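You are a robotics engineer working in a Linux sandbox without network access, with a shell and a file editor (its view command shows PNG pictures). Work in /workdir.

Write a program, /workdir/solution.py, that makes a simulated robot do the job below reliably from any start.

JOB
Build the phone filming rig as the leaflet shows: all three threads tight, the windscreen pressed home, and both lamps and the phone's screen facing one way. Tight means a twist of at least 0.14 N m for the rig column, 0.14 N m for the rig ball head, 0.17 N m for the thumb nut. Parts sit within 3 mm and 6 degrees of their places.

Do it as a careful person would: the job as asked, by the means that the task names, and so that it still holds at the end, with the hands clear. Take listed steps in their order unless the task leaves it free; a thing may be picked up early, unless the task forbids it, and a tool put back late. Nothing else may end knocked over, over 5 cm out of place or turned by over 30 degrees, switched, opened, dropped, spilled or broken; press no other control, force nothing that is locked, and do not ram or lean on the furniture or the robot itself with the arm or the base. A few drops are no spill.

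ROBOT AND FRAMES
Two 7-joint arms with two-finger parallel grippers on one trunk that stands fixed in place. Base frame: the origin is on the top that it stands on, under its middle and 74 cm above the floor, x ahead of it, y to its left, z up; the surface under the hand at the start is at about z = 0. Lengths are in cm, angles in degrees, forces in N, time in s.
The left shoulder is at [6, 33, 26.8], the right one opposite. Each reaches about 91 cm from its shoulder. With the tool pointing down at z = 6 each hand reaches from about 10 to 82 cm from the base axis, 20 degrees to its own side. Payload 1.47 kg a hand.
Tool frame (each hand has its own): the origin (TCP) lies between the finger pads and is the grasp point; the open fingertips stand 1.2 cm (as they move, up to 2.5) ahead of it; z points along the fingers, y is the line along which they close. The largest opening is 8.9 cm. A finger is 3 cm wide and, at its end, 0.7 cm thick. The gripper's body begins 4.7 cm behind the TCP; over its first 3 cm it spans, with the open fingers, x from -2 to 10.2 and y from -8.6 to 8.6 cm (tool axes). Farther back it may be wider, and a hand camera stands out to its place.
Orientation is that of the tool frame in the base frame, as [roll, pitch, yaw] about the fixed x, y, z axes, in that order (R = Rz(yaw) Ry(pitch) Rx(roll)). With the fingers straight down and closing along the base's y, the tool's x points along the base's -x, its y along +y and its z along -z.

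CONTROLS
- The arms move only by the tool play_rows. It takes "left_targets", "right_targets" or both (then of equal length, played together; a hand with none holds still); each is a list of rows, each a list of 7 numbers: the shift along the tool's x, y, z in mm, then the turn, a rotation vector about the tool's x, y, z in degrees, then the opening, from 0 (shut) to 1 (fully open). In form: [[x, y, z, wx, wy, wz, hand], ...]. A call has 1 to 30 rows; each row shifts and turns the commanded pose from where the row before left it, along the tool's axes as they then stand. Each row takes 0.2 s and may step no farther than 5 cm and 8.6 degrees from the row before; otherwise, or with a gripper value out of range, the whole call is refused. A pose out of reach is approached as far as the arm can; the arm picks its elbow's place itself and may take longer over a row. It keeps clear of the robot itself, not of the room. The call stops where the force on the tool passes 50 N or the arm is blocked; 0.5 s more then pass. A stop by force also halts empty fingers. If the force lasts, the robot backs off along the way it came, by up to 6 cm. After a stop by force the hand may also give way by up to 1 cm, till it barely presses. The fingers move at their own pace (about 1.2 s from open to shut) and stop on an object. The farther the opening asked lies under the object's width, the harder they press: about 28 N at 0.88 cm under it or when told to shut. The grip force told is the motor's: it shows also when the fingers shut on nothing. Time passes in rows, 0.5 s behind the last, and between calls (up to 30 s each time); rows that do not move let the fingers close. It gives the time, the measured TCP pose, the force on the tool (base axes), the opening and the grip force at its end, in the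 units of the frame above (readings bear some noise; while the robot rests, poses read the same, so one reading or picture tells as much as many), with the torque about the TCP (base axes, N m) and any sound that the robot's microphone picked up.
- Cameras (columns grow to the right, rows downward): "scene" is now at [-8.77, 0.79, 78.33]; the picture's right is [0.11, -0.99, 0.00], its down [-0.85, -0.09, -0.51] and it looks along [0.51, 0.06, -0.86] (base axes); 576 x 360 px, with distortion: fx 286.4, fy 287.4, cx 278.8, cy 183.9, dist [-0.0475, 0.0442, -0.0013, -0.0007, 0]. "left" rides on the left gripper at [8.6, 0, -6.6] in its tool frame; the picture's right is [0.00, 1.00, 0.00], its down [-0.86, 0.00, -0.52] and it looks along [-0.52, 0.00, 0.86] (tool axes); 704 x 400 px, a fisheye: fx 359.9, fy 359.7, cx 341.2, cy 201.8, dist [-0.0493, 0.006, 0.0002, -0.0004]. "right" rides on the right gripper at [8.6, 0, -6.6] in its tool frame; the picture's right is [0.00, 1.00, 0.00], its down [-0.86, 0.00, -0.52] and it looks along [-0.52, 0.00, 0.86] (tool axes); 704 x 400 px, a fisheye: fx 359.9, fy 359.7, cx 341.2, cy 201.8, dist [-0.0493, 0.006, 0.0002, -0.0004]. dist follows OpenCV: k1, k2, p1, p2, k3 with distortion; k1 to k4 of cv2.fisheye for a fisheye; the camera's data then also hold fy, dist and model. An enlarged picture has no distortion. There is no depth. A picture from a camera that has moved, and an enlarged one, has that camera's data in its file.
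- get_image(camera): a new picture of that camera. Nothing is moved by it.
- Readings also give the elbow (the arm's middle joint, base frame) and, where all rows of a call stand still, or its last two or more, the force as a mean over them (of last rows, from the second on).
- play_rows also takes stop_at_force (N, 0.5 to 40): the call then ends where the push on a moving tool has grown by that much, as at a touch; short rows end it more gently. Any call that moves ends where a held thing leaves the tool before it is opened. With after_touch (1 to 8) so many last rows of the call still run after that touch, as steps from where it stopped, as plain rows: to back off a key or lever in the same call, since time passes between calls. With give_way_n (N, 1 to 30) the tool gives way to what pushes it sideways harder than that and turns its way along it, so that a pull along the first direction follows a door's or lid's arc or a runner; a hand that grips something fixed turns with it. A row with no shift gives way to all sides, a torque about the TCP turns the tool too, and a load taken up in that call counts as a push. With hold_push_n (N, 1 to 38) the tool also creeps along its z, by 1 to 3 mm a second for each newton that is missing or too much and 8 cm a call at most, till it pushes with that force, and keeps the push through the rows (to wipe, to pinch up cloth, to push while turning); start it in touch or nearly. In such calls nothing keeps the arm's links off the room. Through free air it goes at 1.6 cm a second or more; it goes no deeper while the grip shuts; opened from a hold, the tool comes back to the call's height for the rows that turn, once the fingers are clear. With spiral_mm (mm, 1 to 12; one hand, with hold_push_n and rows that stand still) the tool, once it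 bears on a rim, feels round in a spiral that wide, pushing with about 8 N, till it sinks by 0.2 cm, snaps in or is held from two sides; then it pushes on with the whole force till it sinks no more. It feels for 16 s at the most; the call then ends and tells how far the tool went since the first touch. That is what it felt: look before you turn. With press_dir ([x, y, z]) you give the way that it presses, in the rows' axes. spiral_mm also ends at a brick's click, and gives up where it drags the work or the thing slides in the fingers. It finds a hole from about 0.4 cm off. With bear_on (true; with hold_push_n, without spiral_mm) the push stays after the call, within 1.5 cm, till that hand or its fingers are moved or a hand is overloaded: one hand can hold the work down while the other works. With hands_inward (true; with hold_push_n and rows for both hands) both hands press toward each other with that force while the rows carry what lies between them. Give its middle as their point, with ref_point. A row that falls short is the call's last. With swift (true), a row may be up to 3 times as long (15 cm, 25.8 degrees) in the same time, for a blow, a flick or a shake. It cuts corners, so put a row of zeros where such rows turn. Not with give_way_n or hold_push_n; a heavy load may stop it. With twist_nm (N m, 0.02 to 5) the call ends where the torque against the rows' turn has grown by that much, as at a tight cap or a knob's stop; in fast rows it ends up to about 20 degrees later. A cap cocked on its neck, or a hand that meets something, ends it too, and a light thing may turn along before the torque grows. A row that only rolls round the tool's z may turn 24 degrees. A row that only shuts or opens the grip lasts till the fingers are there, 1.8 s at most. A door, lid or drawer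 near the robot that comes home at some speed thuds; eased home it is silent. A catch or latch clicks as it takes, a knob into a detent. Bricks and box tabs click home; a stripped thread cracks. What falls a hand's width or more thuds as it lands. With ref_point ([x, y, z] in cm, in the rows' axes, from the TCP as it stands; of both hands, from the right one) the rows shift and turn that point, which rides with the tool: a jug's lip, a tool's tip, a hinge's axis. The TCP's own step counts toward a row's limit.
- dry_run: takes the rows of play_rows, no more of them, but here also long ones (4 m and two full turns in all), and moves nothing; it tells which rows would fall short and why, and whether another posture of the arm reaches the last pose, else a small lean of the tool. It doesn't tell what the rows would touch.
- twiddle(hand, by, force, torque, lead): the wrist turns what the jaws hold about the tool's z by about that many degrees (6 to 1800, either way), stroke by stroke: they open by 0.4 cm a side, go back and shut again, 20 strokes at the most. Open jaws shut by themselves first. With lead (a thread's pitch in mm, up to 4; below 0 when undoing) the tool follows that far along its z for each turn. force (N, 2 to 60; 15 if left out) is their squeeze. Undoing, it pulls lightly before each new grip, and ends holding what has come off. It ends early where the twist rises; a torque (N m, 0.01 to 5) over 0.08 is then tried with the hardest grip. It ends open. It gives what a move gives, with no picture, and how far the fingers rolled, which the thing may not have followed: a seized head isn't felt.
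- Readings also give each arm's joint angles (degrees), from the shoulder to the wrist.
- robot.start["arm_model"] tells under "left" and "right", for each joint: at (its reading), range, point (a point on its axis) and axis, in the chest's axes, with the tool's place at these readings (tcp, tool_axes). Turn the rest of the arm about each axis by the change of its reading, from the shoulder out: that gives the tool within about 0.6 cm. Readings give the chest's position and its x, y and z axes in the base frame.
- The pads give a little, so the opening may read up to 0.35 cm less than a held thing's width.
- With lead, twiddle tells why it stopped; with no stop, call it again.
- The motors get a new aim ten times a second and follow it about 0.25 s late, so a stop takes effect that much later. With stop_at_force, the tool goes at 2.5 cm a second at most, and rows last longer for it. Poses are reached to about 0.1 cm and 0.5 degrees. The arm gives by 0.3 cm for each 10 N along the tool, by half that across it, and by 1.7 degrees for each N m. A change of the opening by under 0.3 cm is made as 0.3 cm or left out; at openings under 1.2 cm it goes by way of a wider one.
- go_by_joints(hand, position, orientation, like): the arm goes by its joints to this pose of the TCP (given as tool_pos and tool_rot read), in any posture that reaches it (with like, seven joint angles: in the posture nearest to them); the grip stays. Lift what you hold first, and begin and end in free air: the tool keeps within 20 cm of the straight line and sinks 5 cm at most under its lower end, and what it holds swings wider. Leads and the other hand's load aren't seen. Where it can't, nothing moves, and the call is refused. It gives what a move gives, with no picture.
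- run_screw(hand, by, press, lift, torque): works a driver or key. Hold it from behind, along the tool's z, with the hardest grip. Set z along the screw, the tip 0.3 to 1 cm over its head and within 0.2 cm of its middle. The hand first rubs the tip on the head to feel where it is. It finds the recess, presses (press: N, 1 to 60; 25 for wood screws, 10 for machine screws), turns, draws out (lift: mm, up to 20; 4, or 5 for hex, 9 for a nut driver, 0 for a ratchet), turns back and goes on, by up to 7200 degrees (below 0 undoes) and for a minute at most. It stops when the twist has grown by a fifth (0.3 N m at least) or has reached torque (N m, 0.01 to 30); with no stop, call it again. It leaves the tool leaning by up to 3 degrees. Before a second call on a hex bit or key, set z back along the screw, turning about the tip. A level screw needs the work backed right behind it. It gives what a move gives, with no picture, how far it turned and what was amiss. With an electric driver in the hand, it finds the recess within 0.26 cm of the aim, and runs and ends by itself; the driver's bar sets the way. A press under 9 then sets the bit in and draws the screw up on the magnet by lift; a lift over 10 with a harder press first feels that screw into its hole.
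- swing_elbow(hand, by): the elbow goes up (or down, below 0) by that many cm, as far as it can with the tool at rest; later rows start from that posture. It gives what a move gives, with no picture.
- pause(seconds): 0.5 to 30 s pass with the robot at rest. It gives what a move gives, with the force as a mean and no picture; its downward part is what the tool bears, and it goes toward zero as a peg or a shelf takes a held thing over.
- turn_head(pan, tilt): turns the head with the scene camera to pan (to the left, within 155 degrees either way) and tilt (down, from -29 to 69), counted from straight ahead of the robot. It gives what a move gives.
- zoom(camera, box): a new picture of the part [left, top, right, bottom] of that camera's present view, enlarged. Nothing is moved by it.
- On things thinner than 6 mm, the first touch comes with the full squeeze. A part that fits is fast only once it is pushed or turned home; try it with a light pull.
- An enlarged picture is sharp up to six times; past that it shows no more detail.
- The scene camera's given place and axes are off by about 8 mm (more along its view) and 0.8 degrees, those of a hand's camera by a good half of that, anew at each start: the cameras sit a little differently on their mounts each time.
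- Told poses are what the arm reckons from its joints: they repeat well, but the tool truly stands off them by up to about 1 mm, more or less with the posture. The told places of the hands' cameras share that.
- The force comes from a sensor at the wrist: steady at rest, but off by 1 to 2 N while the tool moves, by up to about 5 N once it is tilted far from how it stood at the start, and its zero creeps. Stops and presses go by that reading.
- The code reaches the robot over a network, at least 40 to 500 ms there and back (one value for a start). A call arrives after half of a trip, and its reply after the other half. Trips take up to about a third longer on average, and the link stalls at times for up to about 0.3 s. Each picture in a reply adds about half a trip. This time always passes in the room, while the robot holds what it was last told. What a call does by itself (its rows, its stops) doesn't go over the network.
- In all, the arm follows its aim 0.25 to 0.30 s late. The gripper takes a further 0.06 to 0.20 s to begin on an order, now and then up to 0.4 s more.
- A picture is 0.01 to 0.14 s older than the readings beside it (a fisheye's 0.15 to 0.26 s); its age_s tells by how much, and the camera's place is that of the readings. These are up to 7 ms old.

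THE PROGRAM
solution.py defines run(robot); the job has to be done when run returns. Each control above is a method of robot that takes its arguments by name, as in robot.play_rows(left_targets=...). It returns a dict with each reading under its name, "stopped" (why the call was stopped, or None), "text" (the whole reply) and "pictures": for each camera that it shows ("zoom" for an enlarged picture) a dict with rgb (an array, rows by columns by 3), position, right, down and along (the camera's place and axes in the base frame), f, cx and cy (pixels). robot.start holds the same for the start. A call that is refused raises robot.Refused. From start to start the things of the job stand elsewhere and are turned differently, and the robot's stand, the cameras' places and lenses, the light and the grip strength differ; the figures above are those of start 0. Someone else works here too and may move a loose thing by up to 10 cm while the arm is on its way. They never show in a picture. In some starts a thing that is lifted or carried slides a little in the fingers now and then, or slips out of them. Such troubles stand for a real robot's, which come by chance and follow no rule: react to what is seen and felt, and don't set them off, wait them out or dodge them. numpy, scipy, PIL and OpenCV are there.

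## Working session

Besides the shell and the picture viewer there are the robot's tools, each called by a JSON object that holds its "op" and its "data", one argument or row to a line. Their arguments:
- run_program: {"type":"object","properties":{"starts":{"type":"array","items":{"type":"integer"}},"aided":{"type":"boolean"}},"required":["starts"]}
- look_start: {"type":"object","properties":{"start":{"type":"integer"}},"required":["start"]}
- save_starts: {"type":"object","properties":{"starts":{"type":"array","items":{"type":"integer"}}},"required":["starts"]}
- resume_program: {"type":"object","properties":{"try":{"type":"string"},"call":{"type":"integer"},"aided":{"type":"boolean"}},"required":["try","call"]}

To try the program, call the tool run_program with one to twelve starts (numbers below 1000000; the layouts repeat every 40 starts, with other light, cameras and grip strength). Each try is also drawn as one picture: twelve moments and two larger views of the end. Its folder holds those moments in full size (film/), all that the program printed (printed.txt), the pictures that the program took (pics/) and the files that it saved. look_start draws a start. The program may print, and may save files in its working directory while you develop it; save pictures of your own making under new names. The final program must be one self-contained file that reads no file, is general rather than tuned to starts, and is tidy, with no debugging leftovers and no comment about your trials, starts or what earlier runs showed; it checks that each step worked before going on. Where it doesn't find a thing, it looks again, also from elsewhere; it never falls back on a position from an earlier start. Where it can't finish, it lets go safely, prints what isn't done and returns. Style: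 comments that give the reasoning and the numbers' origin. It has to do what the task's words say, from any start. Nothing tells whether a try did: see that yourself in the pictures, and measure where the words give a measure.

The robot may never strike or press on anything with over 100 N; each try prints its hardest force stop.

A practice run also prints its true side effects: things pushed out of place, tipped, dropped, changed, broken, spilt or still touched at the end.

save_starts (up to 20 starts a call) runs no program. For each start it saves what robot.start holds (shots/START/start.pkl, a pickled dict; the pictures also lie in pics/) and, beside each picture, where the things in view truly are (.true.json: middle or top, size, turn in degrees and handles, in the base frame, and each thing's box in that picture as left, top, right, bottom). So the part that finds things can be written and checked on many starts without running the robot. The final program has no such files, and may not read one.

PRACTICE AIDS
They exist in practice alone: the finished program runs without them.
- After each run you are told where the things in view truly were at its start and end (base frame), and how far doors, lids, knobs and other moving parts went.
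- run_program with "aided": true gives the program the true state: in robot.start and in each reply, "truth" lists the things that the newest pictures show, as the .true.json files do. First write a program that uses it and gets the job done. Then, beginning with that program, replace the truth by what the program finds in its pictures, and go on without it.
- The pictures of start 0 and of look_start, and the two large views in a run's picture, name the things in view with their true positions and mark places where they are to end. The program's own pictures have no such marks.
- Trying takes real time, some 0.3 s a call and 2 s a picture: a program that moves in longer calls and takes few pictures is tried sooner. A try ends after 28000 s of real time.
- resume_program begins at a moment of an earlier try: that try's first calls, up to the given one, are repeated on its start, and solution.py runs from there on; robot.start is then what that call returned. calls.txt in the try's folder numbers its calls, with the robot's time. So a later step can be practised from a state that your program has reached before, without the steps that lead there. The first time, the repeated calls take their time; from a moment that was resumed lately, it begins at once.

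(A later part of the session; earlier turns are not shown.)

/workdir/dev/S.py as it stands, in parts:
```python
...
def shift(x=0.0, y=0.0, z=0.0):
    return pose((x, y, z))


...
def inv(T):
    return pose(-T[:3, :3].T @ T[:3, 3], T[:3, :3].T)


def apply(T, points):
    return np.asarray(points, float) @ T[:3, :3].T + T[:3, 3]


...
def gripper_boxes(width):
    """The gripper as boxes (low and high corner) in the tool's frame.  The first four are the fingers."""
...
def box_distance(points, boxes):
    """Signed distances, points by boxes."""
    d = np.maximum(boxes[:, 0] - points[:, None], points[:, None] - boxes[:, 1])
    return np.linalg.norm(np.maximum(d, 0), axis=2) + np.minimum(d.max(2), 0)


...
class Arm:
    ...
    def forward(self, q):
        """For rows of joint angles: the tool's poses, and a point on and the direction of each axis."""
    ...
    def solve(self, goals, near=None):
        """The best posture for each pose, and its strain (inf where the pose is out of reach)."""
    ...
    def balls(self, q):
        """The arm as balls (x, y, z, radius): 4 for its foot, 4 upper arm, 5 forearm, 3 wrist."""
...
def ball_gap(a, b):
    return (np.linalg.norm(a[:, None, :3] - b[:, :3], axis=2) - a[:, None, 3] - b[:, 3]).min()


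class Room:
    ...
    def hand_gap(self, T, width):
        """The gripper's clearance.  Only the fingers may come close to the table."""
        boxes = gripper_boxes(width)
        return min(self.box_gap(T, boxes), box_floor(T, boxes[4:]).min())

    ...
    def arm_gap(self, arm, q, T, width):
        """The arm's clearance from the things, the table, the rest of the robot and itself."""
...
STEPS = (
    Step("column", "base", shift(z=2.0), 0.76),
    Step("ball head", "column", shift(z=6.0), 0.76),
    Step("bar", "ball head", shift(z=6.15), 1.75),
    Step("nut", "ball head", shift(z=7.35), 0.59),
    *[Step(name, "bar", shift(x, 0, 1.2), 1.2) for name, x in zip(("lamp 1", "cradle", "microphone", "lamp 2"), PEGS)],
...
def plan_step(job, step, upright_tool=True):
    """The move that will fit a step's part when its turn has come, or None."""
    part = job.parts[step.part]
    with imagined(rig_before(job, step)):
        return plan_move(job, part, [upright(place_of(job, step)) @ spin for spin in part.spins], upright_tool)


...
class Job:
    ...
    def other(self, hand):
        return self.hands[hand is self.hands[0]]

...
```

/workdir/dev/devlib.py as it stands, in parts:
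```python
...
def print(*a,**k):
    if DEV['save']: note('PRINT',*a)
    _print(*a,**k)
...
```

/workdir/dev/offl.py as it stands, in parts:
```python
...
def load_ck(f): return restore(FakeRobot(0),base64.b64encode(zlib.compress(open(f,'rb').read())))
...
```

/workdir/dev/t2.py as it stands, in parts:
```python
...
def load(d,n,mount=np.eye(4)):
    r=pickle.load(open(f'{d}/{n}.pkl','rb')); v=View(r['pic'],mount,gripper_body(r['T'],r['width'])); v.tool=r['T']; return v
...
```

{"op": "run_program", "data": {
  "starts": [120,126,131,137]
}}

```text
start 120: the program ran to its end; ended at 1489 s after 738 calls; force stops 0; side effects: none; picture: runs/020_start120/film.png
truly, at the start (base frame, cm): cross bar middle [36.6, 45.3, 1.2], turned 174.0 degrees; video lamp middle [40.8, -16.7, 3.4], turned -48.0 degrees; white lamp filter middle [37.0, -29.0, 4.8], turned -90.0 degrees; video lamp middle [50.4, -4.9, 3.4], turned 101.0 degrees; orange lamp filter middle [41.0, -29.0, 4.8], turned -90.0 degrees; phone cradle middle [31.1, -31.3, 3.5], turned 33.0 degrees; teal phone middle [45.5, -29.0, 8.0], turned -90.0 degrees; rig microphone middle [23.9, -14.5, 3.8], turned 164.0 degrees; rig column middle [50.0, 14.0, 1.2], turned -153.0 degrees; rig ball head middle [46.7, 35.0, 1.9], turned 157.0 degrees; thumb nut middle [34.0, 28.3, 1.1], turned -29.0 degrees; foam windscreen middle [26.0, 2.8, 1.7], turned 155.0 degrees; weighted rig base middle [37.5, 5.5, 1.4], turned -90.0 degrees; leaflet middle [68.6, -2.2, 13.3], turned -90.0 degrees
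truly, at the end (base frame, cm): cross bar middle [37.5, 5.5, 15.3], turned 80.0 degrees; video lamp middle [34.8, -8.8, 18.7], turned -100.0 degrees; white lamp filter middle [38.8, 19.9, 20.5], turned -100.0 degrees; video lamp middle [39.8, 19.7, 18.6], turned -100.0 degrees; orange lamp filter middle [33.8, -8.7, 20.5], turned -100.0 degrees; phone cradle middle [38.6, 11.8, 18.8], turned -100.0 degrees; teal phone middle [38.6, 11.8, 24.9], turned -100.0 degrees; rig microphone middle [36.4, -0.9, 19.1], turned 170.0 degrees; rig column middle [37.5, 5.5, 5.4], turned 76.0 degrees; rig ball head middle [37.0, 5.5, 12.0], turned 175.0 degrees; thumb nut middle [37.5, 5.5, 16.4], turned -101.0 degrees; foam windscreen middle [36.4, -0.9, 22.2], turned -33.0 degrees
The rig is built.

start 126: the program ran to its end; ended at 1227 s after 864 calls; force stops 0; side effects: none; picture: runs/020_start126/film.png
truly, at the start (base frame, cm): cross bar middle [22.5, 9.0, 1.2], turned -90.0 degrees; video lamp middle [52.3, 8.4, 3.4], turned 52.0 degrees; white lamp filter middle [37.0, -29.0, 4.8], turned -90.0 degrees; video lamp middle [46.1, -14.0, 3.4], turned -5.0 degrees; orange lamp filter middle [41.0, -29.0, 4.8], turned -90.0 degrees; phone cradle middle [19.2, -21.8, 3.5], turned -132.0 degrees; teal phone middle [45.5, -29.0, 8.0], turned -90.0 degrees; rig microphone middle [34.2, -12.4, 3.8], turned -54.0 degrees; rig column middle [24.6, 30.1, 1.2], turned 41.0 degrees; rig ball head middle [45.9, 32.8, 1.9], turned 178.0 degrees; thumb nut middle [29.0, 18.3, 1.1], turned 51.0 degrees; foam windscreen middle [52.1, -20.1, 1.7], turned 43.0 degrees; weighted rig base middle [37.5, 5.5, 1.4], turned -90.0 degrees; leaflet middle [68.2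, -1.0, 13.3], turned -90.0 degrees
truly, at the end (base frame, cm): cross bar middle [37.5, 5.6, 15.3], turned -98.0 degrees; video lamp middle [39.4, 20.0, 18.6], turned -98.0 degrees; white lamp filter middle [37.0, -29.0, 4.8], turned -90.0 degrees; video lamp middle [46.1, -14.0, 3.4], turned -5.0 degrees; orange lamp filter middle [41.0, -29.0, 4.8], turned -90.0 degrees; phone cradle middle [19.2, -21.8, 3.5], turned -132.0 degrees; teal phone middle [45.5, -29.0, 8.0], turned -90.0 degrees; rig microphone middle [49.5, 27.9, 3.8], turned 0.0 degrees; rig column middle [37.5, 5.6, 5.4], turned -108.0 degrees; rig ball head middle [37.9, 5.7, 12.0], turned 21.0 degrees; thumb nut middle [37.5, 5.6, 16.4], turned -113.0 degrees; foam windscreen middle [52.1, -20.1, 1.7], turned 43.0 degrees
Fitting the cradle: there is no free way for the arm.
Fitting the cradle: there is no free way for the arm.
Fitting the cradle: there is no free way for the arm.
Fitting the cradle: there is no free way for the arm.
Fitting the cradle: there is no free way for the arm.
Fitting the cradle: there is no free way for the arm.
Not done: cradle, microphone, lamp 2, windscreen, white filter, phone, orange filter.

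start 131: the program ran to its end; ended at 1336 s after 678 calls; force stops 0; side effects: none; picture: runs/020_start131/film.png
truly, at the start (base frame, cm): cross bar middle [16.6, 48.6, 1.2], turned -5.0 degrees; video lamp middle [45.7, -23.5, 3.4], turned 129.0 degrees; white lamp filter middle [32.0, -24.0, 4.8], turned -90.0 degrees; video lamp middle [23.6, -5.2, 3.4], turned 58.0 degrees; orange lamp filter middle [36.0, -24.0, 4.8], turned -90.0 degrees; phone cradle middle [34.5, -2.1, 3.5], turned 92.0 degrees; teal phone middle [40.5, -24.0, 8.0], turned -90.0 degrees; rig microphone middle [45.0, 1.8, 3.8], turned 9.0 degrees; rig column middle [18.1, 7.9, 1.2], turned 118.0 degrees; rig ball head middle [34.7, 29.4, 1.9], turned -154.0 degrees; thumb nut middle [23.0, 23.1, 1.1], turned 147.0 degrees; foam windscreen middle [16.1, -3.2, 1.7], turned 162.0 degrees; leaflet middle [61.8, 5.8, 13.3], turned -86.0 degrees; weighted rig base middle [32.5, 10.5, 1.4], turned -90.0 degrees
truly, at the end (base frame, cm): cross bar middle [32.5, 10.6, 15.3], turned -96.0 degrees; video lamp middle [30.9, -3.8, 18.7], turned -96.0 degrees; white lamp filter middle [32.0, -24.0, 4.8], turned -90.0 degrees; video lamp middle [33.9, 25.0, 18.7], turned -96.0 degrees; orange lamp filter middle [36.0, -24.0, 4.8], turned -90.0 degrees; phone cradle middle [33.2, 16.9, 18.8], turned -96.0 degrees; teal phone middle [40.5, -24.0, 8.0], turned -90.0 degrees; rig microphone middle [31.9, 4.2, 19.1], turned -7.0 degrees; rig column middle [32.5, 10.5, 5.4], turned -138.0 degrees; rig ball head middle [32.8, 10.9, 12.0], turned 54.0 degrees; thumb nut middle [32.5, 10.5, 16.4], turned 3.0 degrees; foam windscreen middle [16.1, -3.2, 1.7], turned 162.0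 degrees
Fitting the windscreen: no hand can bring the windscreen to its place.
Fitting the windscreen: no hand can bring the windscreen to its place.
Fitting the windscreen: no hand can bring the windscreen to its place.
Fitting the windscreen: no hand can bring the windscreen to its place.
Fitting the windscreen: no hand can bring the windscreen to its place.
Fitting the windscreen: no hand can bring the windscreen to its place.
Not done: windscreen, white filter, phone, orange filter.

start 137: the program ran to its end; ended at 252 s after 150 calls; force stops 0; side effects: none; picture: runs/020_start137/film.png
truly, at the start (base frame, cm): cross bar middle [19.9, 10.6, 1.2], turned 134.0 degrees; video lamp middle [42.5, -31.1, 3.4], turned -97.0 degrees; white lamp filter middle [37.0, -49.0, 4.8], turned -90.0 degrees; video lamp middle [25.5, -62.9, 3.4], turned 18.0 degrees; orange lamp filter middle [41.0, -49.0, 4.8], turned -90.0 degrees; phone cradle middle [26.8, -27.9, 3.5], turned 177.0 degrees; teal phone middle [45.5, -49.0, 8.0], turned -90.0 degrees; rig microphone middle [50.4, -26.1, 3.8], turned 30.0 degrees; rig column middle [49.8, -17.1, 1.2], turned 46.0 degrees; rig ball head middle [48.1, 1.2, 1.9], turned 5.0 degrees; thumb nut middle [49.4, 15.1, 1.1], turned 143.0 degrees; foam windscreen middle [14.7, -39.6, 1.7], turned 45.0 degrees; weighted rig base middle [37.5, -14.5, 1.4], turned -90.0 degrees; leaflet middle [66.4, -19.7, 13.3], turned -92.0 degrees
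truly, at the end (base frame, cm): cross bar middle [19.9, 10.6, 1.2], turned 134.0 degrees; video lamp middle [42.5, -31.1, 3.4], turned -97.0 degrees; white lamp filter middle [37.0, -49.0, 4.8], turned -90.0 degrees; video lamp middle [25.5, -62.9, 3.4], turned 18.0 degrees; orange lamp filter middle [41.0, -49.0, 4.8], turned -90.0 degrees; phone cradle middle [26.8, -27.9, 3.5], turned 177.0 degrees; teal phone middle [45.5, -49.0, 8.0], turned -90.0 degrees; rig microphone middle [50.4, -26.1, 3.8], turned 30.0 degrees; rig column middle [49.8, -17.1, 1.2], turned 46.0 degrees; rig ball head middle [48.1, 1.2, 1.9], turned 5.0 degrees; thumb nut middle [49.4, 15.1, 1.1], turned 143.0 degrees; foam windscreen middle [14.7, -39.6, 1.7], turned 45.0 degrees
Fitting the column: no hand can bring the column to its place.
Fitting the column: no hand can bring the column to its place.
Fitting the column: no hand can bring the column to its place.
Fitting the column: no hand can bring the column to its place.
Fitting the column: no hand can bring the column to its place.
Fitting the column: no hand can bring the column to its place.
Not done: column, ball head, bar, nut, lamp 1, cradle, microphone, lamp 2, windscreen, white filter, phone, orange filter.
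```

View /workdir/runs/020_start120/film.png

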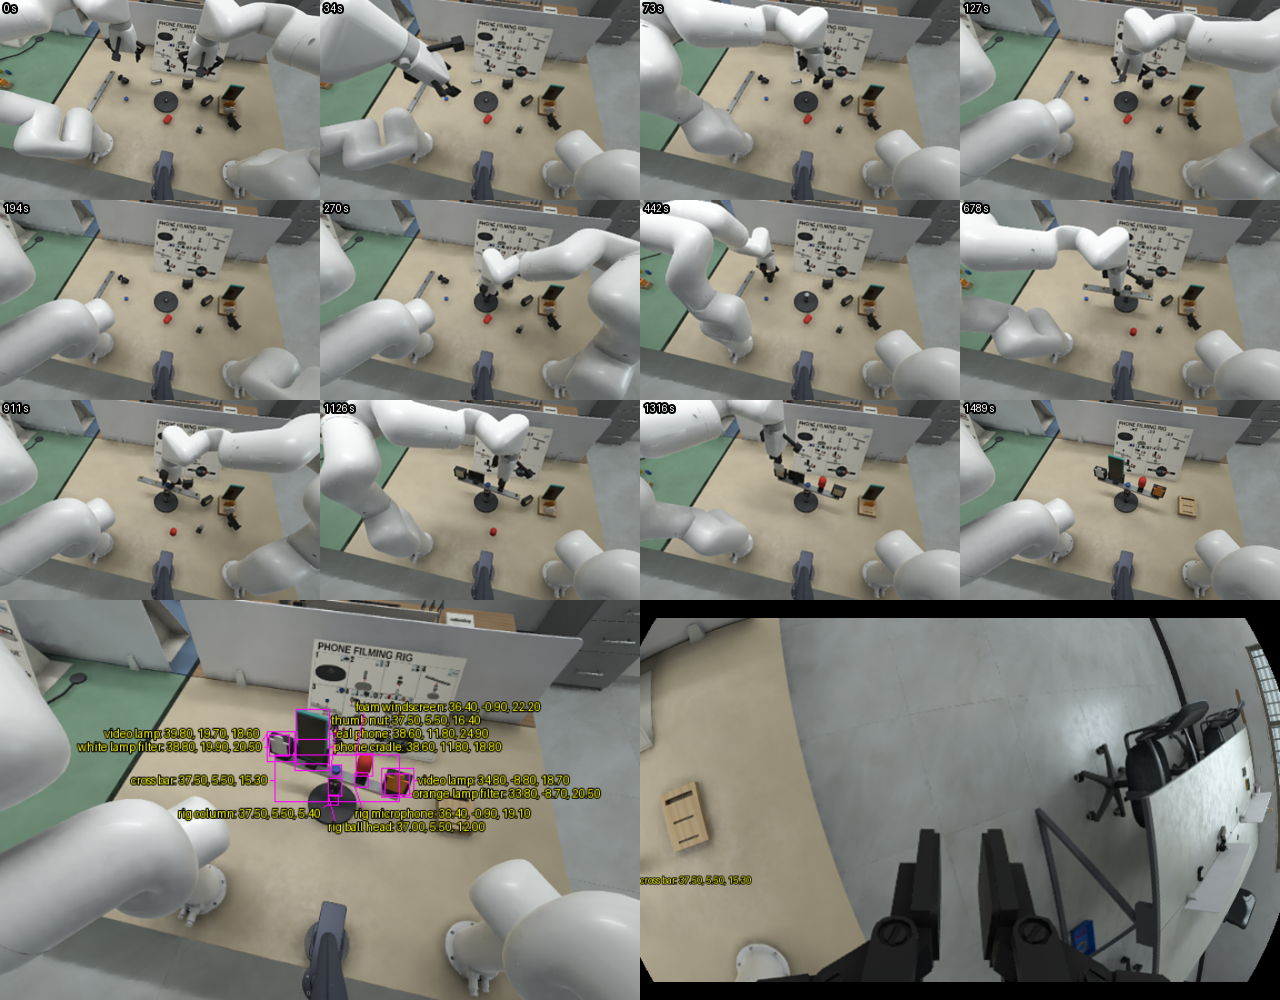

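```bash
cd /workdir; grep -v "search\|furniture\|measure\|hold\|checkpoint\| turn \|width" runs/020_start120/log.txt | cut -c1-190; cat dev/fake_out.txt | cut -c1-420
```

```text
[63 102] calibrated left 8 [-0.59 -0.3 -0.33] [-0.14 -0.29 0.48] [37.59 5.52] 1.48
[90 148] calibrated right 8 [-0.41 0.56 -0.24] [ 0.37 0.13 -0.21] [37.63 5.46] 1.39
[90 148] SHIFT column right 1.91 [23. 18.]
[107 189] REFUSED go_by_joints it found no way there; nothing moved
[107 189] REFUSED go_by_joints it found no way there; nothing moved
[116 207] put down [ 0.05 -0.01 0.12] [-0.4 0.1 0.7]
[120 212] FIT column right 0.06 2.40 [[ 71. 26. 0. 112. -0. 42. 12.] [ 51. 17. -0. 121. 0. 41. -10.]]
[151 261] touch 0.66 [-1.9 -1.9 1.4]
[156 275] ease [-1.1 -1. 4.1]
[158 277] ease [-0.2 -0.1 0.8]
[160 280] pull 6.10
[165 358] stopped: the twist at the wrist rose to the torque asked for
[165 358] twiddle ['fingers rolled: 1103.0', 'strokes: 8', 'stopped: the twist at the wrist rose to the torque asked for'] 0.19
[172 367] twists [0.2] 2.42 23.40 [ 0.3 -0.3 -0.6]
[176 372] SHIFT ball head left 1.91 [48. 30.5]
[199 416] put down [-0.01 0.01 -0.05] [ 0.3 0.5 -0.2]
[203 421] FIT ball head left 0.08 3.95 [[ 3. 7. 0. 139. 1. 34. 2.] [ 41. -3. 0. 134. 0. 49. 11.]]
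[234 471] touch 0.60 [ 1.1 1.3 -2.2]
[239 485] ease [-2. 3.5 3.8]
[241 487] ease [-0.4 0.9 1. ]
[243 490] ease [-0.4 0.5 1.2]
[245 492] ease [-0.4 0.6 1.1]
[248 496] pull 8.40
[253 580] stopped: the twist at the wrist rose to the torque asked for
[253 580] twiddle ['fingers rolled: 1088.0', 'strokes: 8', 'stopped: the twist at the wrist rose to the torque asked for'] 0.08
[260 589] twists [0.25] 3.95 23.80 [ 0. -0.2 -0.3]
[264 594] SHIFT windscreen right 2.60 [20. -1.5]
[286 639] put down [-0.04 0.02 0.15] [-0.6 -0.4 0.1]
[290 644] FIT bar left 1.51 2.80 [[-22. -0. -0. 157. 0. 23. -28.] [ 41. -5. -0. 133. 0. 52. -49.]]
[324 702] stop -0.08 [0. 0. 0.2]
[324 702] down bar -0.08
[328 707] FIT nut right 1.41 2.40 [[ 65. 54. 0. 68. -0. 58. -26.] [ 51. 8. -0. 115. 0. 58. -40.]]
[362 768] touch 0.54 [-0.4 -0.4 -0.8]
[367 782] ease [-1.4 -2.4 3.4]
[369 784] ease [-0.8 -1.5 2.8]
[371 787] ease [2.4 0. 0.2]
[373 789] ease [ 0.8 -0.2 0.1]
[375 792] pull 8.70
[380 865] twiddle ['head pan, tilt: [12.6, 59.3]', 'fingers rolled: 1140.0', 'strokes: 7'] 0.09
[381 911] stopped: the twist at the wrist rose to the torque asked for
[381 911] twiddle ['fingers rolled: 489.0', 'strokes: 5', 'stopped: the twist at the wrist rose to the torque asked for'] -0.18
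[406 941] twists [0.08 0.06 0.1 0.12 0.14 0.16 0.17 0.19 0.23 0.26] 2.27 24.20 [-0.9 -0.5 -0.6]
[412 947] FIT lamp 1 right 0.35 5.80 [[ 32. 23. 0. 116. -0. 41. 22.] [ 57. 32. 0. 74. -0. 73. -113.]]
[445 1004] stop -0.08 [-0.4 0. 0.9]
[445 1004] down lamp 1 -0.08
[449 1009] FIT cradle left 0.45 0.42 [[ 69. 53. -0. 63. 0. 64. 101.] [ 33. -14. 0. 132. 0. 62. -67.]]
[485 1075] stop 0.05 [ 0. -2.1 0.6]
[485 1075] down cradle 0.05
[489 1080] FIT microphone left 0.12 1.90 [[ 69. 20. -0. 119. -0. 41. -36.] [ 48. -3. -0. 120. 0. 63. -52.]]
[521 1133] stop -0.06 [0.3 0.7 1.1]
[521 1133] down microphone -0.06
[525 1138] FIT lamp 2 left 1.51 2.20 [[ 55. 37. 0. 93. 0. 51. 6.] [ 55. 8. -0. 108. 0. 64. -45.]]
[559 1193] stop -0.07 [-0.1 0.3 1.2]
[559 1193] down lamp 2 -0.07
[563 1198] FIT windscreen left 0.34 3.40 [[ 68. 4. 0. 149. 0. 27. 7.] [ 48. -3. -0. 119. 0. 65. -22.]]
[595 1254] stop 0.12 [-0.1 0.2 0.8]
[595 1254] down windscreen 0.12
[596 1255] pushed 0.00 [ 1.3 -0.1 1.8] False
[602 1268] heard: snap
[602 1268] pressed 10 -0.10 [-0.1 1.7 10.7] True
[606 1274] FIT white filter left 2.05 0.30 [[ 63. 55. -0. 56. 0. 68. -27.] [ 21. -23. 0. 136. 0. 67. -79.]]
[639 1334] stop -0.00 [0.8 0.2 0.7]
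[639 1334] down white filter -0.00
[643 1338] FIT phone right 0.20 0.86 [[ 6. -7. 0. 139. 0. 48. -84.] [ 54. 15. -0. 83. 0. 82. -26.]]
[674 1386] wall [ 0. -0.18 4.4 ] 0.10 [0.01, -0.12, 0.0]
[676 1388] wall [ 0. -0.11 4.4 ] -0.13 [0.04, -0.1, 0.0]
[678 1390] wall [ 0. -0.04 4.4 ] -0.02 [0.04, -0.11, 0.0]
[680 1392] wall [0. 0.03 4.4 ] 0.41 [0.0, -0.15, -0.01]
[682 1395] wall [0. 0.1 4.4] 0.10 [0.02, -0.1, -0.01]
[684 1397] wall [0. 0.17 4.4 ] 0.15 [-0.02, -0.1, -0.01]
[686 1399] wall [0. 0.24 4.4 ] -0.16 [-0.02, -0.05, -0.01]
[688 1402] wall [0. 0.31 4.4 ] 0.03 [-0.02, -0.09, -0.01]
[694 1419] stop 0.05 [-0.9 -0.1 0.4]
[694 1419] down phone 0.05
[698 1424] FIT orange filter right 1.87 0.30 [[ 6. -8. 0. 151. 0. 37. -84.] [ 41. -20. -0. 134. -0. 66. -39.]]
[730 1479] stop -0.01 [-0.4 0.2 0.9]
[730 1479] down orange filter -0.01
[736 1489] PRINT The rig is built.
2 OK 90s yaw-91  >lam2:L0.1 >col:L3.1 col:R0.1 >balh:R1.7 balh:L0.1 >nut:L2.3 {Fitting the bar: there is no free way for the arm.} >nut:R2.7 {Fitting the bar: there is no free way for the arm.} >nut:R2.9 >mic:L0.1 >win:R1.8 bar:L1.3 nut:R0.7 lam1:R0.2 cra:L0.2 mic:L0.1 lam2:L0.7 win:R0.3 whif:R2.9 pho:R0.2 oraf:R2.2
3 OK 63s yaw-89  >col:R2.0 col:R0.1 >balh:R1.6 balh:L0.1 >nut:L0.1 >cra:R0.1 >mic:R1.1 >win:R4.0 bar:R1.2 nut:L0.7 lam1:L0.4 cra:R0.4 mic:L0.1 lam2:L2.4 win:L0.3 whif:R2.3 pho:R0.2 oraf:R1.9
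4 FAIL 64s yaw-92  >col:L3.3 {Fitting the column: there is no free way for the arm.} >col:L4.8 {Fitting the column: there is no free way for the arm.} >col:L5.6 {Fitting the column: there is no free way for the arm.} >col:L6.3 {Fitting the column: there is no free way for the arm.} >col:L7.1 {Fitting the column: there is no free way for the arm.} >col:L7.8 {Fitting the column: there is no free way for the arm.}
5 FAIL 71s yaw-86  >col:L2.8 col:L0.4 >balh:L1.8 balh:L0.1 >nut:R0.3 >lam1:L0.6 >cra:L0.1 bar:R1.9 nut:L0.8 lam1:L0.3 cra:L0.3 mic:L0.1 lam2:L0.6 {Fitting the windscreen: no hand can bring the windscreen to its place.} {Fitting the windscreen: no hand can bring the windscreen to its place.} {Fitting the windscreen: no hand can bring the windscreen to its place.} {Fitting the windscreen: no hand can bring the windscre
6 OK 83s yaw-89  >col:L3.0 col:L0.1 >balh:L1.8 balh:L0.1 >mic:L0.1 bar:R1.2 nut:R1.4 lam1:R0.4 cra:L0.3 mic:L0.1 lam2:R0.6 win:L2.6 whif:L2.0 pho:R0.2 oraf:R1.9
7 FAIL 49s yaw-93  >col:R1.6 col:R0.1 {Fitting the ball head: no hand can bring the ball head to its place.} {Fitting the ball head: no hand can bring the ball head to its place.} {Fitting the ball head: no hand can bring the ball head to its place.} {Fitting the ball head: no hand can bring the ball head to its place.} {Fitting the ball head: no hand can bring the ball head to its place.} {Fitting the ball head: no 
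8 OK 52s yaw-88  >col:L1.9 col:L0.1 >balh:R1.7 balh:L0.1 >lam2:L0.1 >lam1:L0.1 >win:L1.9 bar:R1.3 nut:R0.8 lam1:L0.1 cra:R0.6 mic:R0.6 lam2:L0.6 win:L0.3 whif:R2.3 pho:R0.2 oraf:R1.9
9 FAIL 112s yaw-92  >col:R1.8 col:R0.1 >balh:L1.9 balh:R0.1 >lam2:L0.8 bar:R1.8 {Fitting the bar: there is no free way for the arm.} bar:R3.3 {Fitting the bar: there is no free way for the arm.} bar:R4.8 {Fitting the bar: there is no free way for the arm.} bar:R6.3 {Fitting the bar: there is no free way for the arm.} bar:R7.8 {Fitting the bar: there is no free way for the arm.} bar:R9.3 {Fitting the bar: a pose is to
10 FAIL 23s yaw-96  >col:L1.6 col:L0.1 >balh:L3.5 {Fitting the ball head: a pose is out of reach.} >balh:L3.7 {Fitting the ball head: a pose is out of reach.} >balh:L5.0 {Fitting the ball head: a pose is out of reach.} >balh:L4.6 {Fitting the ball head: a pose is out of reach.} >balh:L5.0 {Fitting the ball head: a pose is out of reach.} >balh:L6.5 {Fitting the ball head: a pose is out of reach.}
11 FAIL 34s yaw-86  >col:L2.5 col:L0.2 >balh:L2.7 balh:L0.1 >cra:L0.1 >lam2:R2.0 >bar:L1.4 bar:L1.8 nut:R1.4 lam1:L1.4 cra:L0.3 mic:R0.1 lam2:L0.4 {Fitting the windscreen: no hand can bring the windscreen to its place.} {Fitting the windscreen: no hand can bring the windscreen to its place.} {Fitting the windscreen: no hand can bring the windscreen to its place.} {Fitting the windscreen: no hand can bring the windscr
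12 FAIL 74s yaw-80  >col:L3.7 col:L0.1 {Fitting the ball head: no hand can bring the ball head to its place.} {Fitting the ball head: no hand can bring the ball head to its place.} {Fitting the ball head: no hand can bring the ball head to its place.} {Fitting the ball head: no hand can bring the ball head to its place.} {Fitting the ball head: no hand can bring the ball head to its place.} {Fitting the ball head: no
13 OK 39s yaw-83  >col:L2.3 col:L0.1 >balh:L2.5 balh:L0.1 >nut:L0.1 >win:R1.9 bar:R1.2 nut:L0.8 lam1:L0.4 cra:R0.9 mic:L0.1 lam2:L1.8 win:R0.3 whif:R2.3 pho:R0.2 oraf:R1.9
14 FAIL 35s yaw-102  >col:R2.7 col:R0.1 >balh:R2.0 balh:R0.1 >nut:R0.1 bar:L3.5 nut:R0.9 >lam1:R0.7 lam1:R0.2 cra:L0.4 mic:L0.1 lam2:L0.4 {Fitting the windscreen: no hand can bring the windscreen to its place.} {Fitting the windscreen: no hand can bring the windscreen to its place.} {Fitting the windscreen: no hand can bring the windscreen to its place.} {Fitting the windscreen: no hand can bring the windscreen to it
15 FAIL 47s yaw-92  >col:R1.9 col:L0.1 {Fitting the ball head: no hand can bring the ball head to its place.} {Fitting the ball head: no hand can bring the ball head to its place.} {Fitting the ball head: no hand can bring the ball head to its place.} {Fitting the ball head: no hand can bring the ball head to its place.} {Fitting the ball head: no hand can bring the ball head to its place.} {Fitting the ball head: no
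16 FAIL 24s yaw-89  >col:L2.0 col:L0.1 >balh:R1.7 {Fitting the ball head: there is no free way for the arm.} >balh:R3.2 {Fitting the ball head: there is no free way for the arm.} >balh:L4.4 {Fitting the ball head: there is no free way for the arm.} >balh:R4.7 {Fitting the ball head: there is no free way for the arm.} >balh:L5.9 {Fitting the ball head: there is no free way for the arm.} >balh:R6.2 {Fitting the ball he
17 FAIL 19s yaw-92  {Fitting the column: no hand can bring the column to its place.} {Fitting the column: no hand can bring the column to its place.} {Fitting the column: no hand can bring the column to its place.} {Fitting the column: no hand can bring the column to its place.} {Fitting the column: no hand can bring the column to its place.} {Fitting the column: no hand can bring the column to its place.}
18 FAIL 49s yaw-98  >col:L2.5 col:L0.6 >balh:R2.3 balh:R0.1 >mic:R1.6 bar:L2.5 nut:R2.5 lam1:R1.6 cra:L0.3 mic:R0.1 lam2:R1.4 win:R3.5 {Fitting the windscreen: the microphone can't be looked at.} {While recovering: a pose is too close to something.} {While recovering: a pose is too close to something.} {While recovering: a pose is too close to something.}
19 FAIL 29s yaw-89  {Fitting the column: no hand can bring the column to its place.} {Fitting the column: no hand can bring the column to its place.} {Fitting the column: no hand can bring the column to its place.} {Fitting the column: no hand can bring the column to its place.} {Fitting the column: no hand can bring the column to its place.} {Fitting the column: no hand can bring the column to its place.}
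20 FAIL 15s yaw-86  {Fitting the column: no hand can bring the column to its place.} {Fitting the column: no hand can bring the column to its place.} {Fitting the column: no hand can bring the column to its place.} {Fitting the column: no hand can bring the column to its place.} {Fitting the column: no hand can bring the column to its place.} {Fitting the column: no hand can bring the column to its place.}
21 OK 36s yaw-134  >col:L1.7 col:L0.1 >balh:L2.2 balh:R0.2 >nut:R0.1 >win:R3.5 bar:L1.4 nut:R0.8 lam1:L0.2 cra:R0.3 mic:L0.7 lam2:L1.1 win:L0.4 whif:L2.1 pho:L0.3 oraf:L1.8
22 FAIL 35s yaw-87  {Fitting the column: no hand can bring the column to its place.} {Fitting the column: no hand can bring the column to its place.} {Fitting the column: no hand can bring the column to its place.} {Fitting the column: no hand can bring the column to its place.} {Fitting the column: no hand can bring the column to its place.} {Fitting the column: no hand can bring the column to its place.}
23 FAIL 36s yaw-98  >col:L2.8 col:L0.1 {Fitting the ball head: no hand can bring the ball head to its place.} {Fitting the ball head: no hand can bring the ball head to its place.} {Fitting the ball head: no hand can bring the ball head to its place.} {Fitting the ball head: no hand can bring the ball head to its place.} {Fitting the ball head: no hand can bring the ball head to its place.} {Fitting the ball head: no
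24 OK 75s yaw-91  >col:L2.2 col:L0.1 >balh:L3.7 balh:L0.1 >cra:R1.7 >win:R4.0 {Fitting the bar: there is no free way for the arm.} >win:L4.1 bar:R1.3 nut:R0.8 >lam1:R2.1 lam1:R0.3 cra:R0.3 mic:R1.1 lam2:L0.7 {Fitting the lamp 2: a pose is out of reach.} lam2:L0.9 {Fitting the lamp 2: a pose is out of reach.} {left [ 40.38 -22.55 31.66] [ 58. 50. -0. 29. 0. 102. -131.]} lam2:L1.0 {Fitting the lamp 2: the bar can't be 
25 OK 32s yaw-85  >col:R2.7 col:R0.1 >balh:L2.4 balh:L0.1 >mic:L0.2 >win:R3.1 {right [ 62.67 -33.12 5.09] [ -20. 89. 9. 29. 37. 122. -129.]} {right [ 62.8 -33.34 5.21] [ -21. 91. 16. 29. 31. 122. -127.]} >bar:R0.8 bar:R1.3 nut:R0.8 lam1:R2.6 cra:L0.1 mic:L0.1 lam2:R1.1 win:R0.3 whif:R2.3 pho:R0.2 oraf:R1.9
26 OK 45s yaw-88  >col:L2.2 col:L0.1 >balh:R1.6 balh:R0.1 >lam1:L0.1 >cra:R3.9 >win:L3.2 bar:R1.7 nut:L0.7 lam1:L0.6 cra:R0.3 mic:R0.1 lam2:L0.6 win:L0.3 whif:R2.3 pho:R0.2 oraf:R1.9
27 OK 37s yaw-92  >col:L3.2 col:L0.1 >balh:L2.2 balh:L0.6 bar:R2.5 nut:L0.8 lam1:R0.7 cra:L0.3 mic:L0.1 lam2:R1.1 win:L2.7 whif:L2.0 pho:R0.2 oraf:R1.9
28 OK 47s yaw-87  >col:R2.3 col:R0.1 >balh:R1.7 balh:L0.1 >nut:R0.7 >cra:R2.3 >lam1:L0.2 >win:L2.1 bar:R1.2 nut:R0.8 lam1:L0.1 cra:R0.3 mic:R1.1 lam2:R0.5 win:L0.3 whif:R2.3 pho:R0.2 oraf:R1.9
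29 FAIL 35s yaw-92  >col:R1.7 col:L0.1 {Fitting the ball head: no hand can bring the ball head to its place.} {Fitting the ball head: no hand can bring the ball head to its place.} {Fitting the ball head: no hand can bring the ball head to its place.} {Fitting the ball head: no hand can bring the ball head to its place.} {Fitting the ball head: no hand can bring the ball head to its place.} {Fitting the ball head: no
30 FAIL 52s yaw-91  >lam1:L0.5 >col:R2.5 col:L0.1 >balh:L1.6 balh:L0.1 >cra:L0.1 bar:R1.4 nut:R0.7 lam1:L0.3 cra:L0.2 mic:R0.1 lam2:L0.4 {Fitting the windscreen: no hand can bring the windscreen to its place.} {Fitting the windscreen: no hand can bring the windscreen to its place.} {Fitting the windscreen: no hand can bring the windscreen to its place.} {Fitting the windscreen: no hand can bring the windscreen to its
31 FAIL 28s yaw-91  {Fitting the column: no hand can bring the column to its place.} {Fitting the column: no hand can bring the column to its place.} {Fitting the column: no hand can bring the column to its place.} {Fitting the column: no hand can bring the column to its place.} {Fitting the column: no hand can bring the column to its place.} {Fitting the column: no hand can bring the column to its place.}
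32 FAIL 18s yaw-97  {Fitting the column: no hand can bring the column to its place.} {Fitting the column: no hand can bring the column to its place.} {Fitting the column: no hand can bring the column to its place.} {Fitting the column: no hand can bring the column to its place.} {Fitting the column: no hand can bring the column to its place.} {Fitting the column: no hand can bring the column to its place.}
33 FAIL 10s yaw-92  {Fitting the column: no hand can bring the column to its place.} {Fitting the column: no hand can bring the column to its place.} {Fitting the column: no hand can bring the column to its place.} {Fitting the column: no hand can bring the column to its place.} {Fitting the column: no hand can bring the column to its place.} {Fitting the column: no hand can bring the column to its place.}
34 OK 25s yaw-92  >col:L1.7 col:L0.1 >balh:R2.7 balh:R0.1 >win:L3.4 bar:R1.4 nut:L1.4 lam1:R0.4 cra:L0.4 mic:L0.1 lam2:R0.6 win:L0.3 whif:L2.0 pho:R0.2 oraf:R1.9
35 OK 33s yaw-89  >col:L1.8 col:L0.1 >balh:R1.9 balh:R0.1 >cra:R1.0 >win:L1.9 {left [ 25.25 -21.02 7.59] [ 68. 77. 1. 29. 5. 118. 9.]} {left [ 25.32 -21.15 7.8 ] [ 68. 78. 2. 29. 4. 120. 10.]} bar:L1.3 nut:R0.8 lam1:L0.1 cra:R0.4 mic:L0.1 lam2:L0.7 win:L0.3 whif:R2.3 pho:R0.2 oraf:R1.9
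```

```bash
cd /workdir && grep -n "FIT\|SHIFT\|REFUSED\|PRINT" runs/020_start126/log.txt | cut -c1-170 | tail -22; cat > dev/t11.py <<'EOF'
from offl import *
job=load_ck('runs/020_start126/ck_cradle.pkl')
m=plan_step(job,STEPS[5]); h=m.hand; print(h.side,m.cost,np.degrees(m.q).round(),np.degrees(h.q).round(),np.degrees(job.other(h).q).round())
room=h.room(planning=True)
def gaps(q,w):
    T=h.arm.forward(q[None])[0][0]; b=h.arm.balls(q)
    own = box_distance(apply(inv(T), b[:8, :3]), gripper_boxes(w)).min(1) - b[:8, 3]
    return T[:3,3].round(),np.round([room.hand_gap(T,w),room.arm_gap(h.arm,q,T,w),ball_gap(b[4:],room.balls),ball_gap(b[11:],b[:5])+1,own.min()],1)
for dz in(0,4,8,12,16,24,32,40):
    q,s=h.arm.solve([shift(z=dz)@m.part.T@m.grip.T],m.q[0]); print(dz,s,np.degrees(q[0]).round(),gaps(q[0],m.grip.open))
EOF
python3 dev/t11.py
```

```text
385:[585 1194] REFUSED go_by_joints it found no way there; nothing moved
386:[585 1194] REFUSED go_by_joints it found no way there; nothing moved
387:[586 1199] REFUSED go_by_joints it found no way there; nothing moved
388:[586 1199] REFUSED go_by_joints it found no way there; nothing moved
389:[586 1199] REFUSED go_by_joints it found no way there; nothing moved
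390:[586 1199] REFUSED go_by_joints it found no way there; nothing moved
391:[586 1199] REFUSED go_by_joints it found no way there; nothing moved
392:[587 1201] REFUSED go_by_joints it found no way there; nothing moved
393:[588 1203] REFUSED go_by_joints it found no way there; nothing moved
394:[590 1213] REFUSED go_by_joints it found no way there; nothing moved
395:[591 1214] REFUSED go_by_joints it found no way there; nothing moved
396:[592 1215] REFUSED go_by_joints it found no way there; nothing moved
397:[592 1215] REFUSED go_by_joints it found no way there; nothing moved
398:[593 1216] REFUSED go_by_joints it found no way there; nothing moved
399:[594 1217] REFUSED go_by_joints it found no way there; nothing moved
400:[595 1218] REFUSED go_by_joints it found no way there; nothing moved
401:[595 1218] REFUSED go_by_joints it found no way there; nothing moved
402:[596 1219] REFUSED go_by_joints it found no way there; nothing moved
403:[597 1221] REFUSED go_by_joints it found no way there; nothing moved
404:[598 1223] REFUSED go_by_joints it found no way there; nothing moved
405:[598 1223] PRINT Fitting the cradle: there is no free way for the arm.
406:[600 1227] PRINT Not done: cradle, microphone, lamp 2, windscreen, white filter, phone, orange filter.
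left 0.2847826216212713 [[ 76.  29.   0. 104.   0.  47. 124.]
 [ 32. -14.  -0. 132.  -0.  62. 114.]] [-50. -40.   0. 110.   0.  70.   7.] [59. 30.  1. 71. -4. 77. 68.]
0 [0.10845118] [ 76.  29.   0. 104.   0.  47. 124.] (array([ 20., -22.,   7.]), array([ 0.6,  5.1,  5.1, 26.1, 32.3]))
4 [0.11753134] [ 76.  26.   0. 102.   0.  52. 124.] (array([ 20., -22.,  11.]), array([ 1.9,  5.5,  5.5, 26.5, 31.8]))
8 [0.12709809] [ 76.  23.   0. 100.   0.  58. 124.] (array([ 20., -22.,  15.]), array([ 3.7,  5.6,  5.6, 27.1, 31.3]))
12 [0.13709749] [ 76.  20.   0.  96.   0.  63. 124.] (array([ 20., -22.,  19.]), array([ 3.8,  5.9,  5.9, 28. , 30.8]))
16 [0.14752741] [ 76.  19.   0.  92.   0.  69. 124.] (array([ 20., -22.,  23.]), array([ 4.5,  6.1,  6.1, 29. , 30.2]))
24 [0.17000793] [ 76.  18.   0.  80.   0.  82. 124.] (array([ 20., -22.,  31.]), array([ 5. ,  6. ,  6. , 31.6, 28.7]))
32 [0.19701586] [ 76.  23.   0.  59.   0.  98. 124.] (array([ 20., -22.,  39.]), array([ 5. ,  6. ,  6. , 34.7, 26.5]))
40 [inf] [  68.   41.   46.   29.  -39.  122. -170.] (array([ 18., -22.,  42.]), array([ 4.2,  2.1,  2.1, 36.7, 15.8]))
```

```bash
cd /workdir && ls runs/020_start126 | grep -v "^p0" | head -30; sed -n '478,492p' runs/020_start126/calls.txt | cut -c1-260; grep -n "REFUSED" runs/020_start1*/log.txt | awk -F'[ :]' '{print $1,$3}' | sort | uniq -c | head -70 | tr '\n' ';'; grep -n "FIT cradle" runs/020_start126/log.txt | head -3
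```

```text
calls.txt
ck_ballhead.pkl
ck_bar.pkl
ck_column.pkl
ck_cradle.pkl
ck_lamp1.pkl
ck_nut.pkl
film
film.png
log.txt
pics
printed.txt
solution.py
478 994.8 s go_by_joints
479 995.8 s go_by_joints
480 1001.6 s go_by_joints
481 1003.1 s go_by_joints
482 1005.6 s go_by_joints
483 1006.7 s go_by_joints
484 1007.8 s go_by_joints
485 1008.8 s go_by_joints
486 1010.4 s go_by_joints
487 1016.8 s go_by_joints
488 1017.9 s go_by_joints
489 1019.0 s go_by_joints
490 1020.0 s go_by_joints
491 1021.3 s go_by_joints
492 1022.4 s go_by_joints
      2 runs/020_start120/log.txt [107;      1 runs/020_start126/log.txt [433;      2 runs/020_start126/log.txt [434;      4 runs/020_start126/log.txt [435;      1 runs/020_start126/log.txt [436;      3 runs/020_start126/log.txt [438;      4 runs/020_start126/log.txt [439;      1 runs/020_start126/log.txt [440;      1 runs/020_start126/log.txt [442;      1 runs/020_start126/log.txt [443;      1 runs/020_start126/log.txt [444;      2 runs/020_start126/log.txt [445;      1 runs/020_start126/log.txt [446;      1 runs/020_start126/log.txt [447;      3 runs/020_start126/log.txt [448;      5 runs/020_start126/log.txt [449;      1 runs/020_start126/log.txt [450;      1 runs/020_start126/log.txt [451;      1 runs/020_start126/log.txt [452;      1 runs/020_start126/log.txt [453;      1 runs/020_start126/log.txt [454;      1 runs/020_start126/log.txt [456;      1 runs/020_start126/log.txt [457;      1 runs/020_start126/log.txt [458;      2 runs/020_start126/log.txt [459;      1 runs/020_start126/log.txt [460;      1 runs/020_start126/log.txt [461;      1 runs/020_start126/log.txt [462;      1 runs/020_start126/log.txt [463;      1 runs/020_start126/log.txt [464;      1 runs/020_start126/log.txt [465;      2 runs/020_start126/log.txt [466;      1 runs/020_start126/log.txt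 [467;      1 runs/020_start126/log.txt [468;      3 runs/020_start126/log.txt [469;      4 runs/020_start126/log.txt [470;      2 runs/020_start126/log.txt [471;      1 runs/020_start126/log.txt [473;      1 runs/020_start126/log.txt [474;      1 runs/020_start126/log.txt [475;      2 runs/020_start126/log.txt [476;      1 runs/020_start126/log.txt [477;      1 runs/020_start126/log.txt [478;      3 runs/020_start126/log.txt [479;      5 runs/020_start126/log.txt [480;      1 runs/020_start126/log.txt [481;      1 runs/020_start126/log.txt [482;      1 runs/020_start126/log.txt [483;      1 runs/020_start126/log.txt [484;      1 runs/020_start126/log.txt [485;      1 runs/020_start126/log.txt [487;      1 runs/020_start126/log.txt [488;      1 runs/020_start126/log.txt [489;      2 runs/020_start126/log.txt [490;      1 runs/020_start126/log.txt [491;      1 runs/020_start126/log.txt [492;      1 runs/020_start126/log.txt [493;      1 runs/020_start126/log.txt [494;      1 runs/020_start126/log.txt [495;      1 runs/020_start126/log.txt [496;      2 runs/020_start126/log.txt [497;      1 runs/020_start126/log.txt [498;      1 runs/020_start126/log.txt [499;      3 runs/020_start126/log.txt [500;      3 runs/020_start126/log.txt [501;      3 runs/020_start126/log.txt [502;      3 runs/020_start126/log.txt [503;      3 runs/020_start126/log.txt [504;      2 runs/020_start126/log.txt [505;      2 runs/020_start126/log.txt [506;130:[429 898] FIT cradle left 0.28 0.42 [[ 76. 29. 0. 104. 0. 47. 124.] [ 32. -14. -0. 132. -0. 62. 114.]]
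176:[462 967] FIT cradle left 1.78 0.42 [[ 76. 29. 0. 104. 0. 47. 124.] [ 32. -14. -0. 132. -0. 62. 114.]]
222:[493 1023] FIT cradle left 3.28 0.42 [[ 76. 29. 0. 104. 0. 47. 124.] [ 32. -14. -0. 132. -0. 62. 114.]]
```

```bash
cd /workdir && sed -n 128,150p runs/020_start126/log.txt | cut -c1-150; sed -n '428,442p' runs/020_start126/calls.txt | tr '\n' ';'; grep -n -B3 -A6 REFUSED runs/020_start120/log.txt | cut -c1-160; python3 - <<'EOF'
import sys; sys.path.insert(0,'dev')
from offl import *
for r,ns in(('126',range(428,445)),('120',range(100,118))):
  for n in ns:
    f=f'runs/020_start{r}/p{n:04d}.pkl'
    if os.path.exists(f): d=pickle.load(open(f,'rb')); print(r,n,d['side'],d['T'][:3,3].round(),np.degrees(d['q']).round().tolist(),d['held'])
EOF
```

```text
[429 898] measure lamp 1 1 q0.93 n218 [ 0.03 0.03 -0. 0.14 0. -0.09] 0.93
[429 898] checkpoint cradle
[429 898] FIT cradle left 0.28 0.42 [[ 76. 29. 0. 104. 0. 47. 124.] [ 32. -14. -0. 132. -0. 62. 114.]]
[433 907] REFUSED go_by_joints it found no way there; nothing moved
[434 910] REFUSED go_by_joints it found no way there; nothing moved
[434 910] REFUSED go_by_joints it found no way there; nothing moved
[435 911] REFUSED go_by_joints it found no way there; nothing moved
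[435 911] REFUSED go_by_joints it found no way there; nothing moved
[435 911] REFUSED go_by_joints it found no way there; nothing moved
[435 911] REFUSED go_by_joints it found no way there; nothing moved
[436 915] REFUSED go_by_joints it found no way there; nothing moved
[438 921] REFUSED go_by_joints it found no way there; nothing moved
[438 921] REFUSED go_by_joints it found no way there; nothing moved
[438 921] REFUSED go_by_joints it found no way there; nothing moved
[439 923] REFUSED go_by_joints it found no way there; nothing moved
[439 923] REFUSED go_by_joints it found no way there; nothing moved
[439 923] REFUSED go_by_joints it found no way there; nothing moved
[439 923] REFUSED go_by_joints it found no way there; nothing moved
[440 924] REFUSED go_by_joints it found no way there; nothing moved
[442 930] REFUSED go_by_joints it found no way there; nothing moved
[443 931] REFUSED go_by_joints it found no way there; nothing moved
[444 932] REFUSED go_by_joints it found no way there; nothing moved
[445 934] REFUSED go_by_joints it found no way there; nothing moved
428 897.8 s pause;429 897.9 s zoom;430 900.2 s go_by_joints;431 902.2 s go_by_joints;432 904.3 s play_rows;433 907.4 s go_by_joints;434 909.5 s go_by_joints;435 911.0 s go_by_joints;436 914.6 s go_by_joints;437 917.5 s go_by_joints;438 921.1 s go_by_joints;439 922.9 s go_by_joints;440 924.3 s go_by_joints;441 926.1 s go_by_joints;442 930.4 s go_by_joints;21-[100 178] measure column 2 q0.92 n447 [ 0. 0.01 0.01 0.02 0.12 -0.05] 0.90
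22-[103 183] width 2.42 23.80 [-0.1 0.4 0.4]
23-[105 184] hold column q1.00 n137 [-0.05 0.01 -0.01 -0.01 0.05 -0.07] None 2.42
24:[107 189] REFUSED go_by_joints it found no way there; nothing moved
25:[107 189] REFUSED go_by_joints it found no way there; nothing moved
26-[113 199] hold column q0.99 n137 [-0.01 -0. 0.02 0.01 0.07 -0. ] 0.03 2.42
27-[116 207] put down [ 0.05 -0.01 0.12] [-0.4 0.1 0.7]
28-[120 212] measure column 1 q0.94 n210 [ 0.08 -0.03 0.07 -0.12 -0.07 -0.48] 0.94
29-[120 212] FIT column right 0.06 2.40 [[ 71. 26. 0. 112. -0. 42. 12.] [ 51. 17. -0. 121. 0. 41. -10.]]
30-[125 220] measure column 1 q0.95 n208 [ 0.02 0.02 0.02 0.1 0.19 -1.48] 0.95
31-[129 227] measure column 2 q0.92 n426 [-0.02 -0. 0.05 -0.03 -0.11 0.8 ] 0.88
126 429 right [39. 20. 26.] [[-50.0, -40.0, 0.0, 110.0, 0.0, 70.0, 7.0], [59.0, 30.0, 1.0, 71.0, -4.0, 77.0, 68.0]] None
120 100 right [49. 17.  6.] [[-50.0, -40.0, 0.0, 110.0, 0.0, 70.0, 7.0], [58.0, 61.0, -2.0, 52.0, -20.0, 80.0, -55.0]] None
120 105 right [49. 16.  3.] [[-50.0, -40.0, 0.0, 110.0, 0.0, 70.0, 7.0], [57.0, 61.0, -2.0, 57.0, -20.0, 75.0, -54.0]] column
120 113 right [25. 18. 10.] [[-50.0, -40.0, 0.0, 110.0, 0.0, 70.0, 7.0], [48.0, 62.0, 6.0, 58.0, 40.0, 109.0, -137.0]] column
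```

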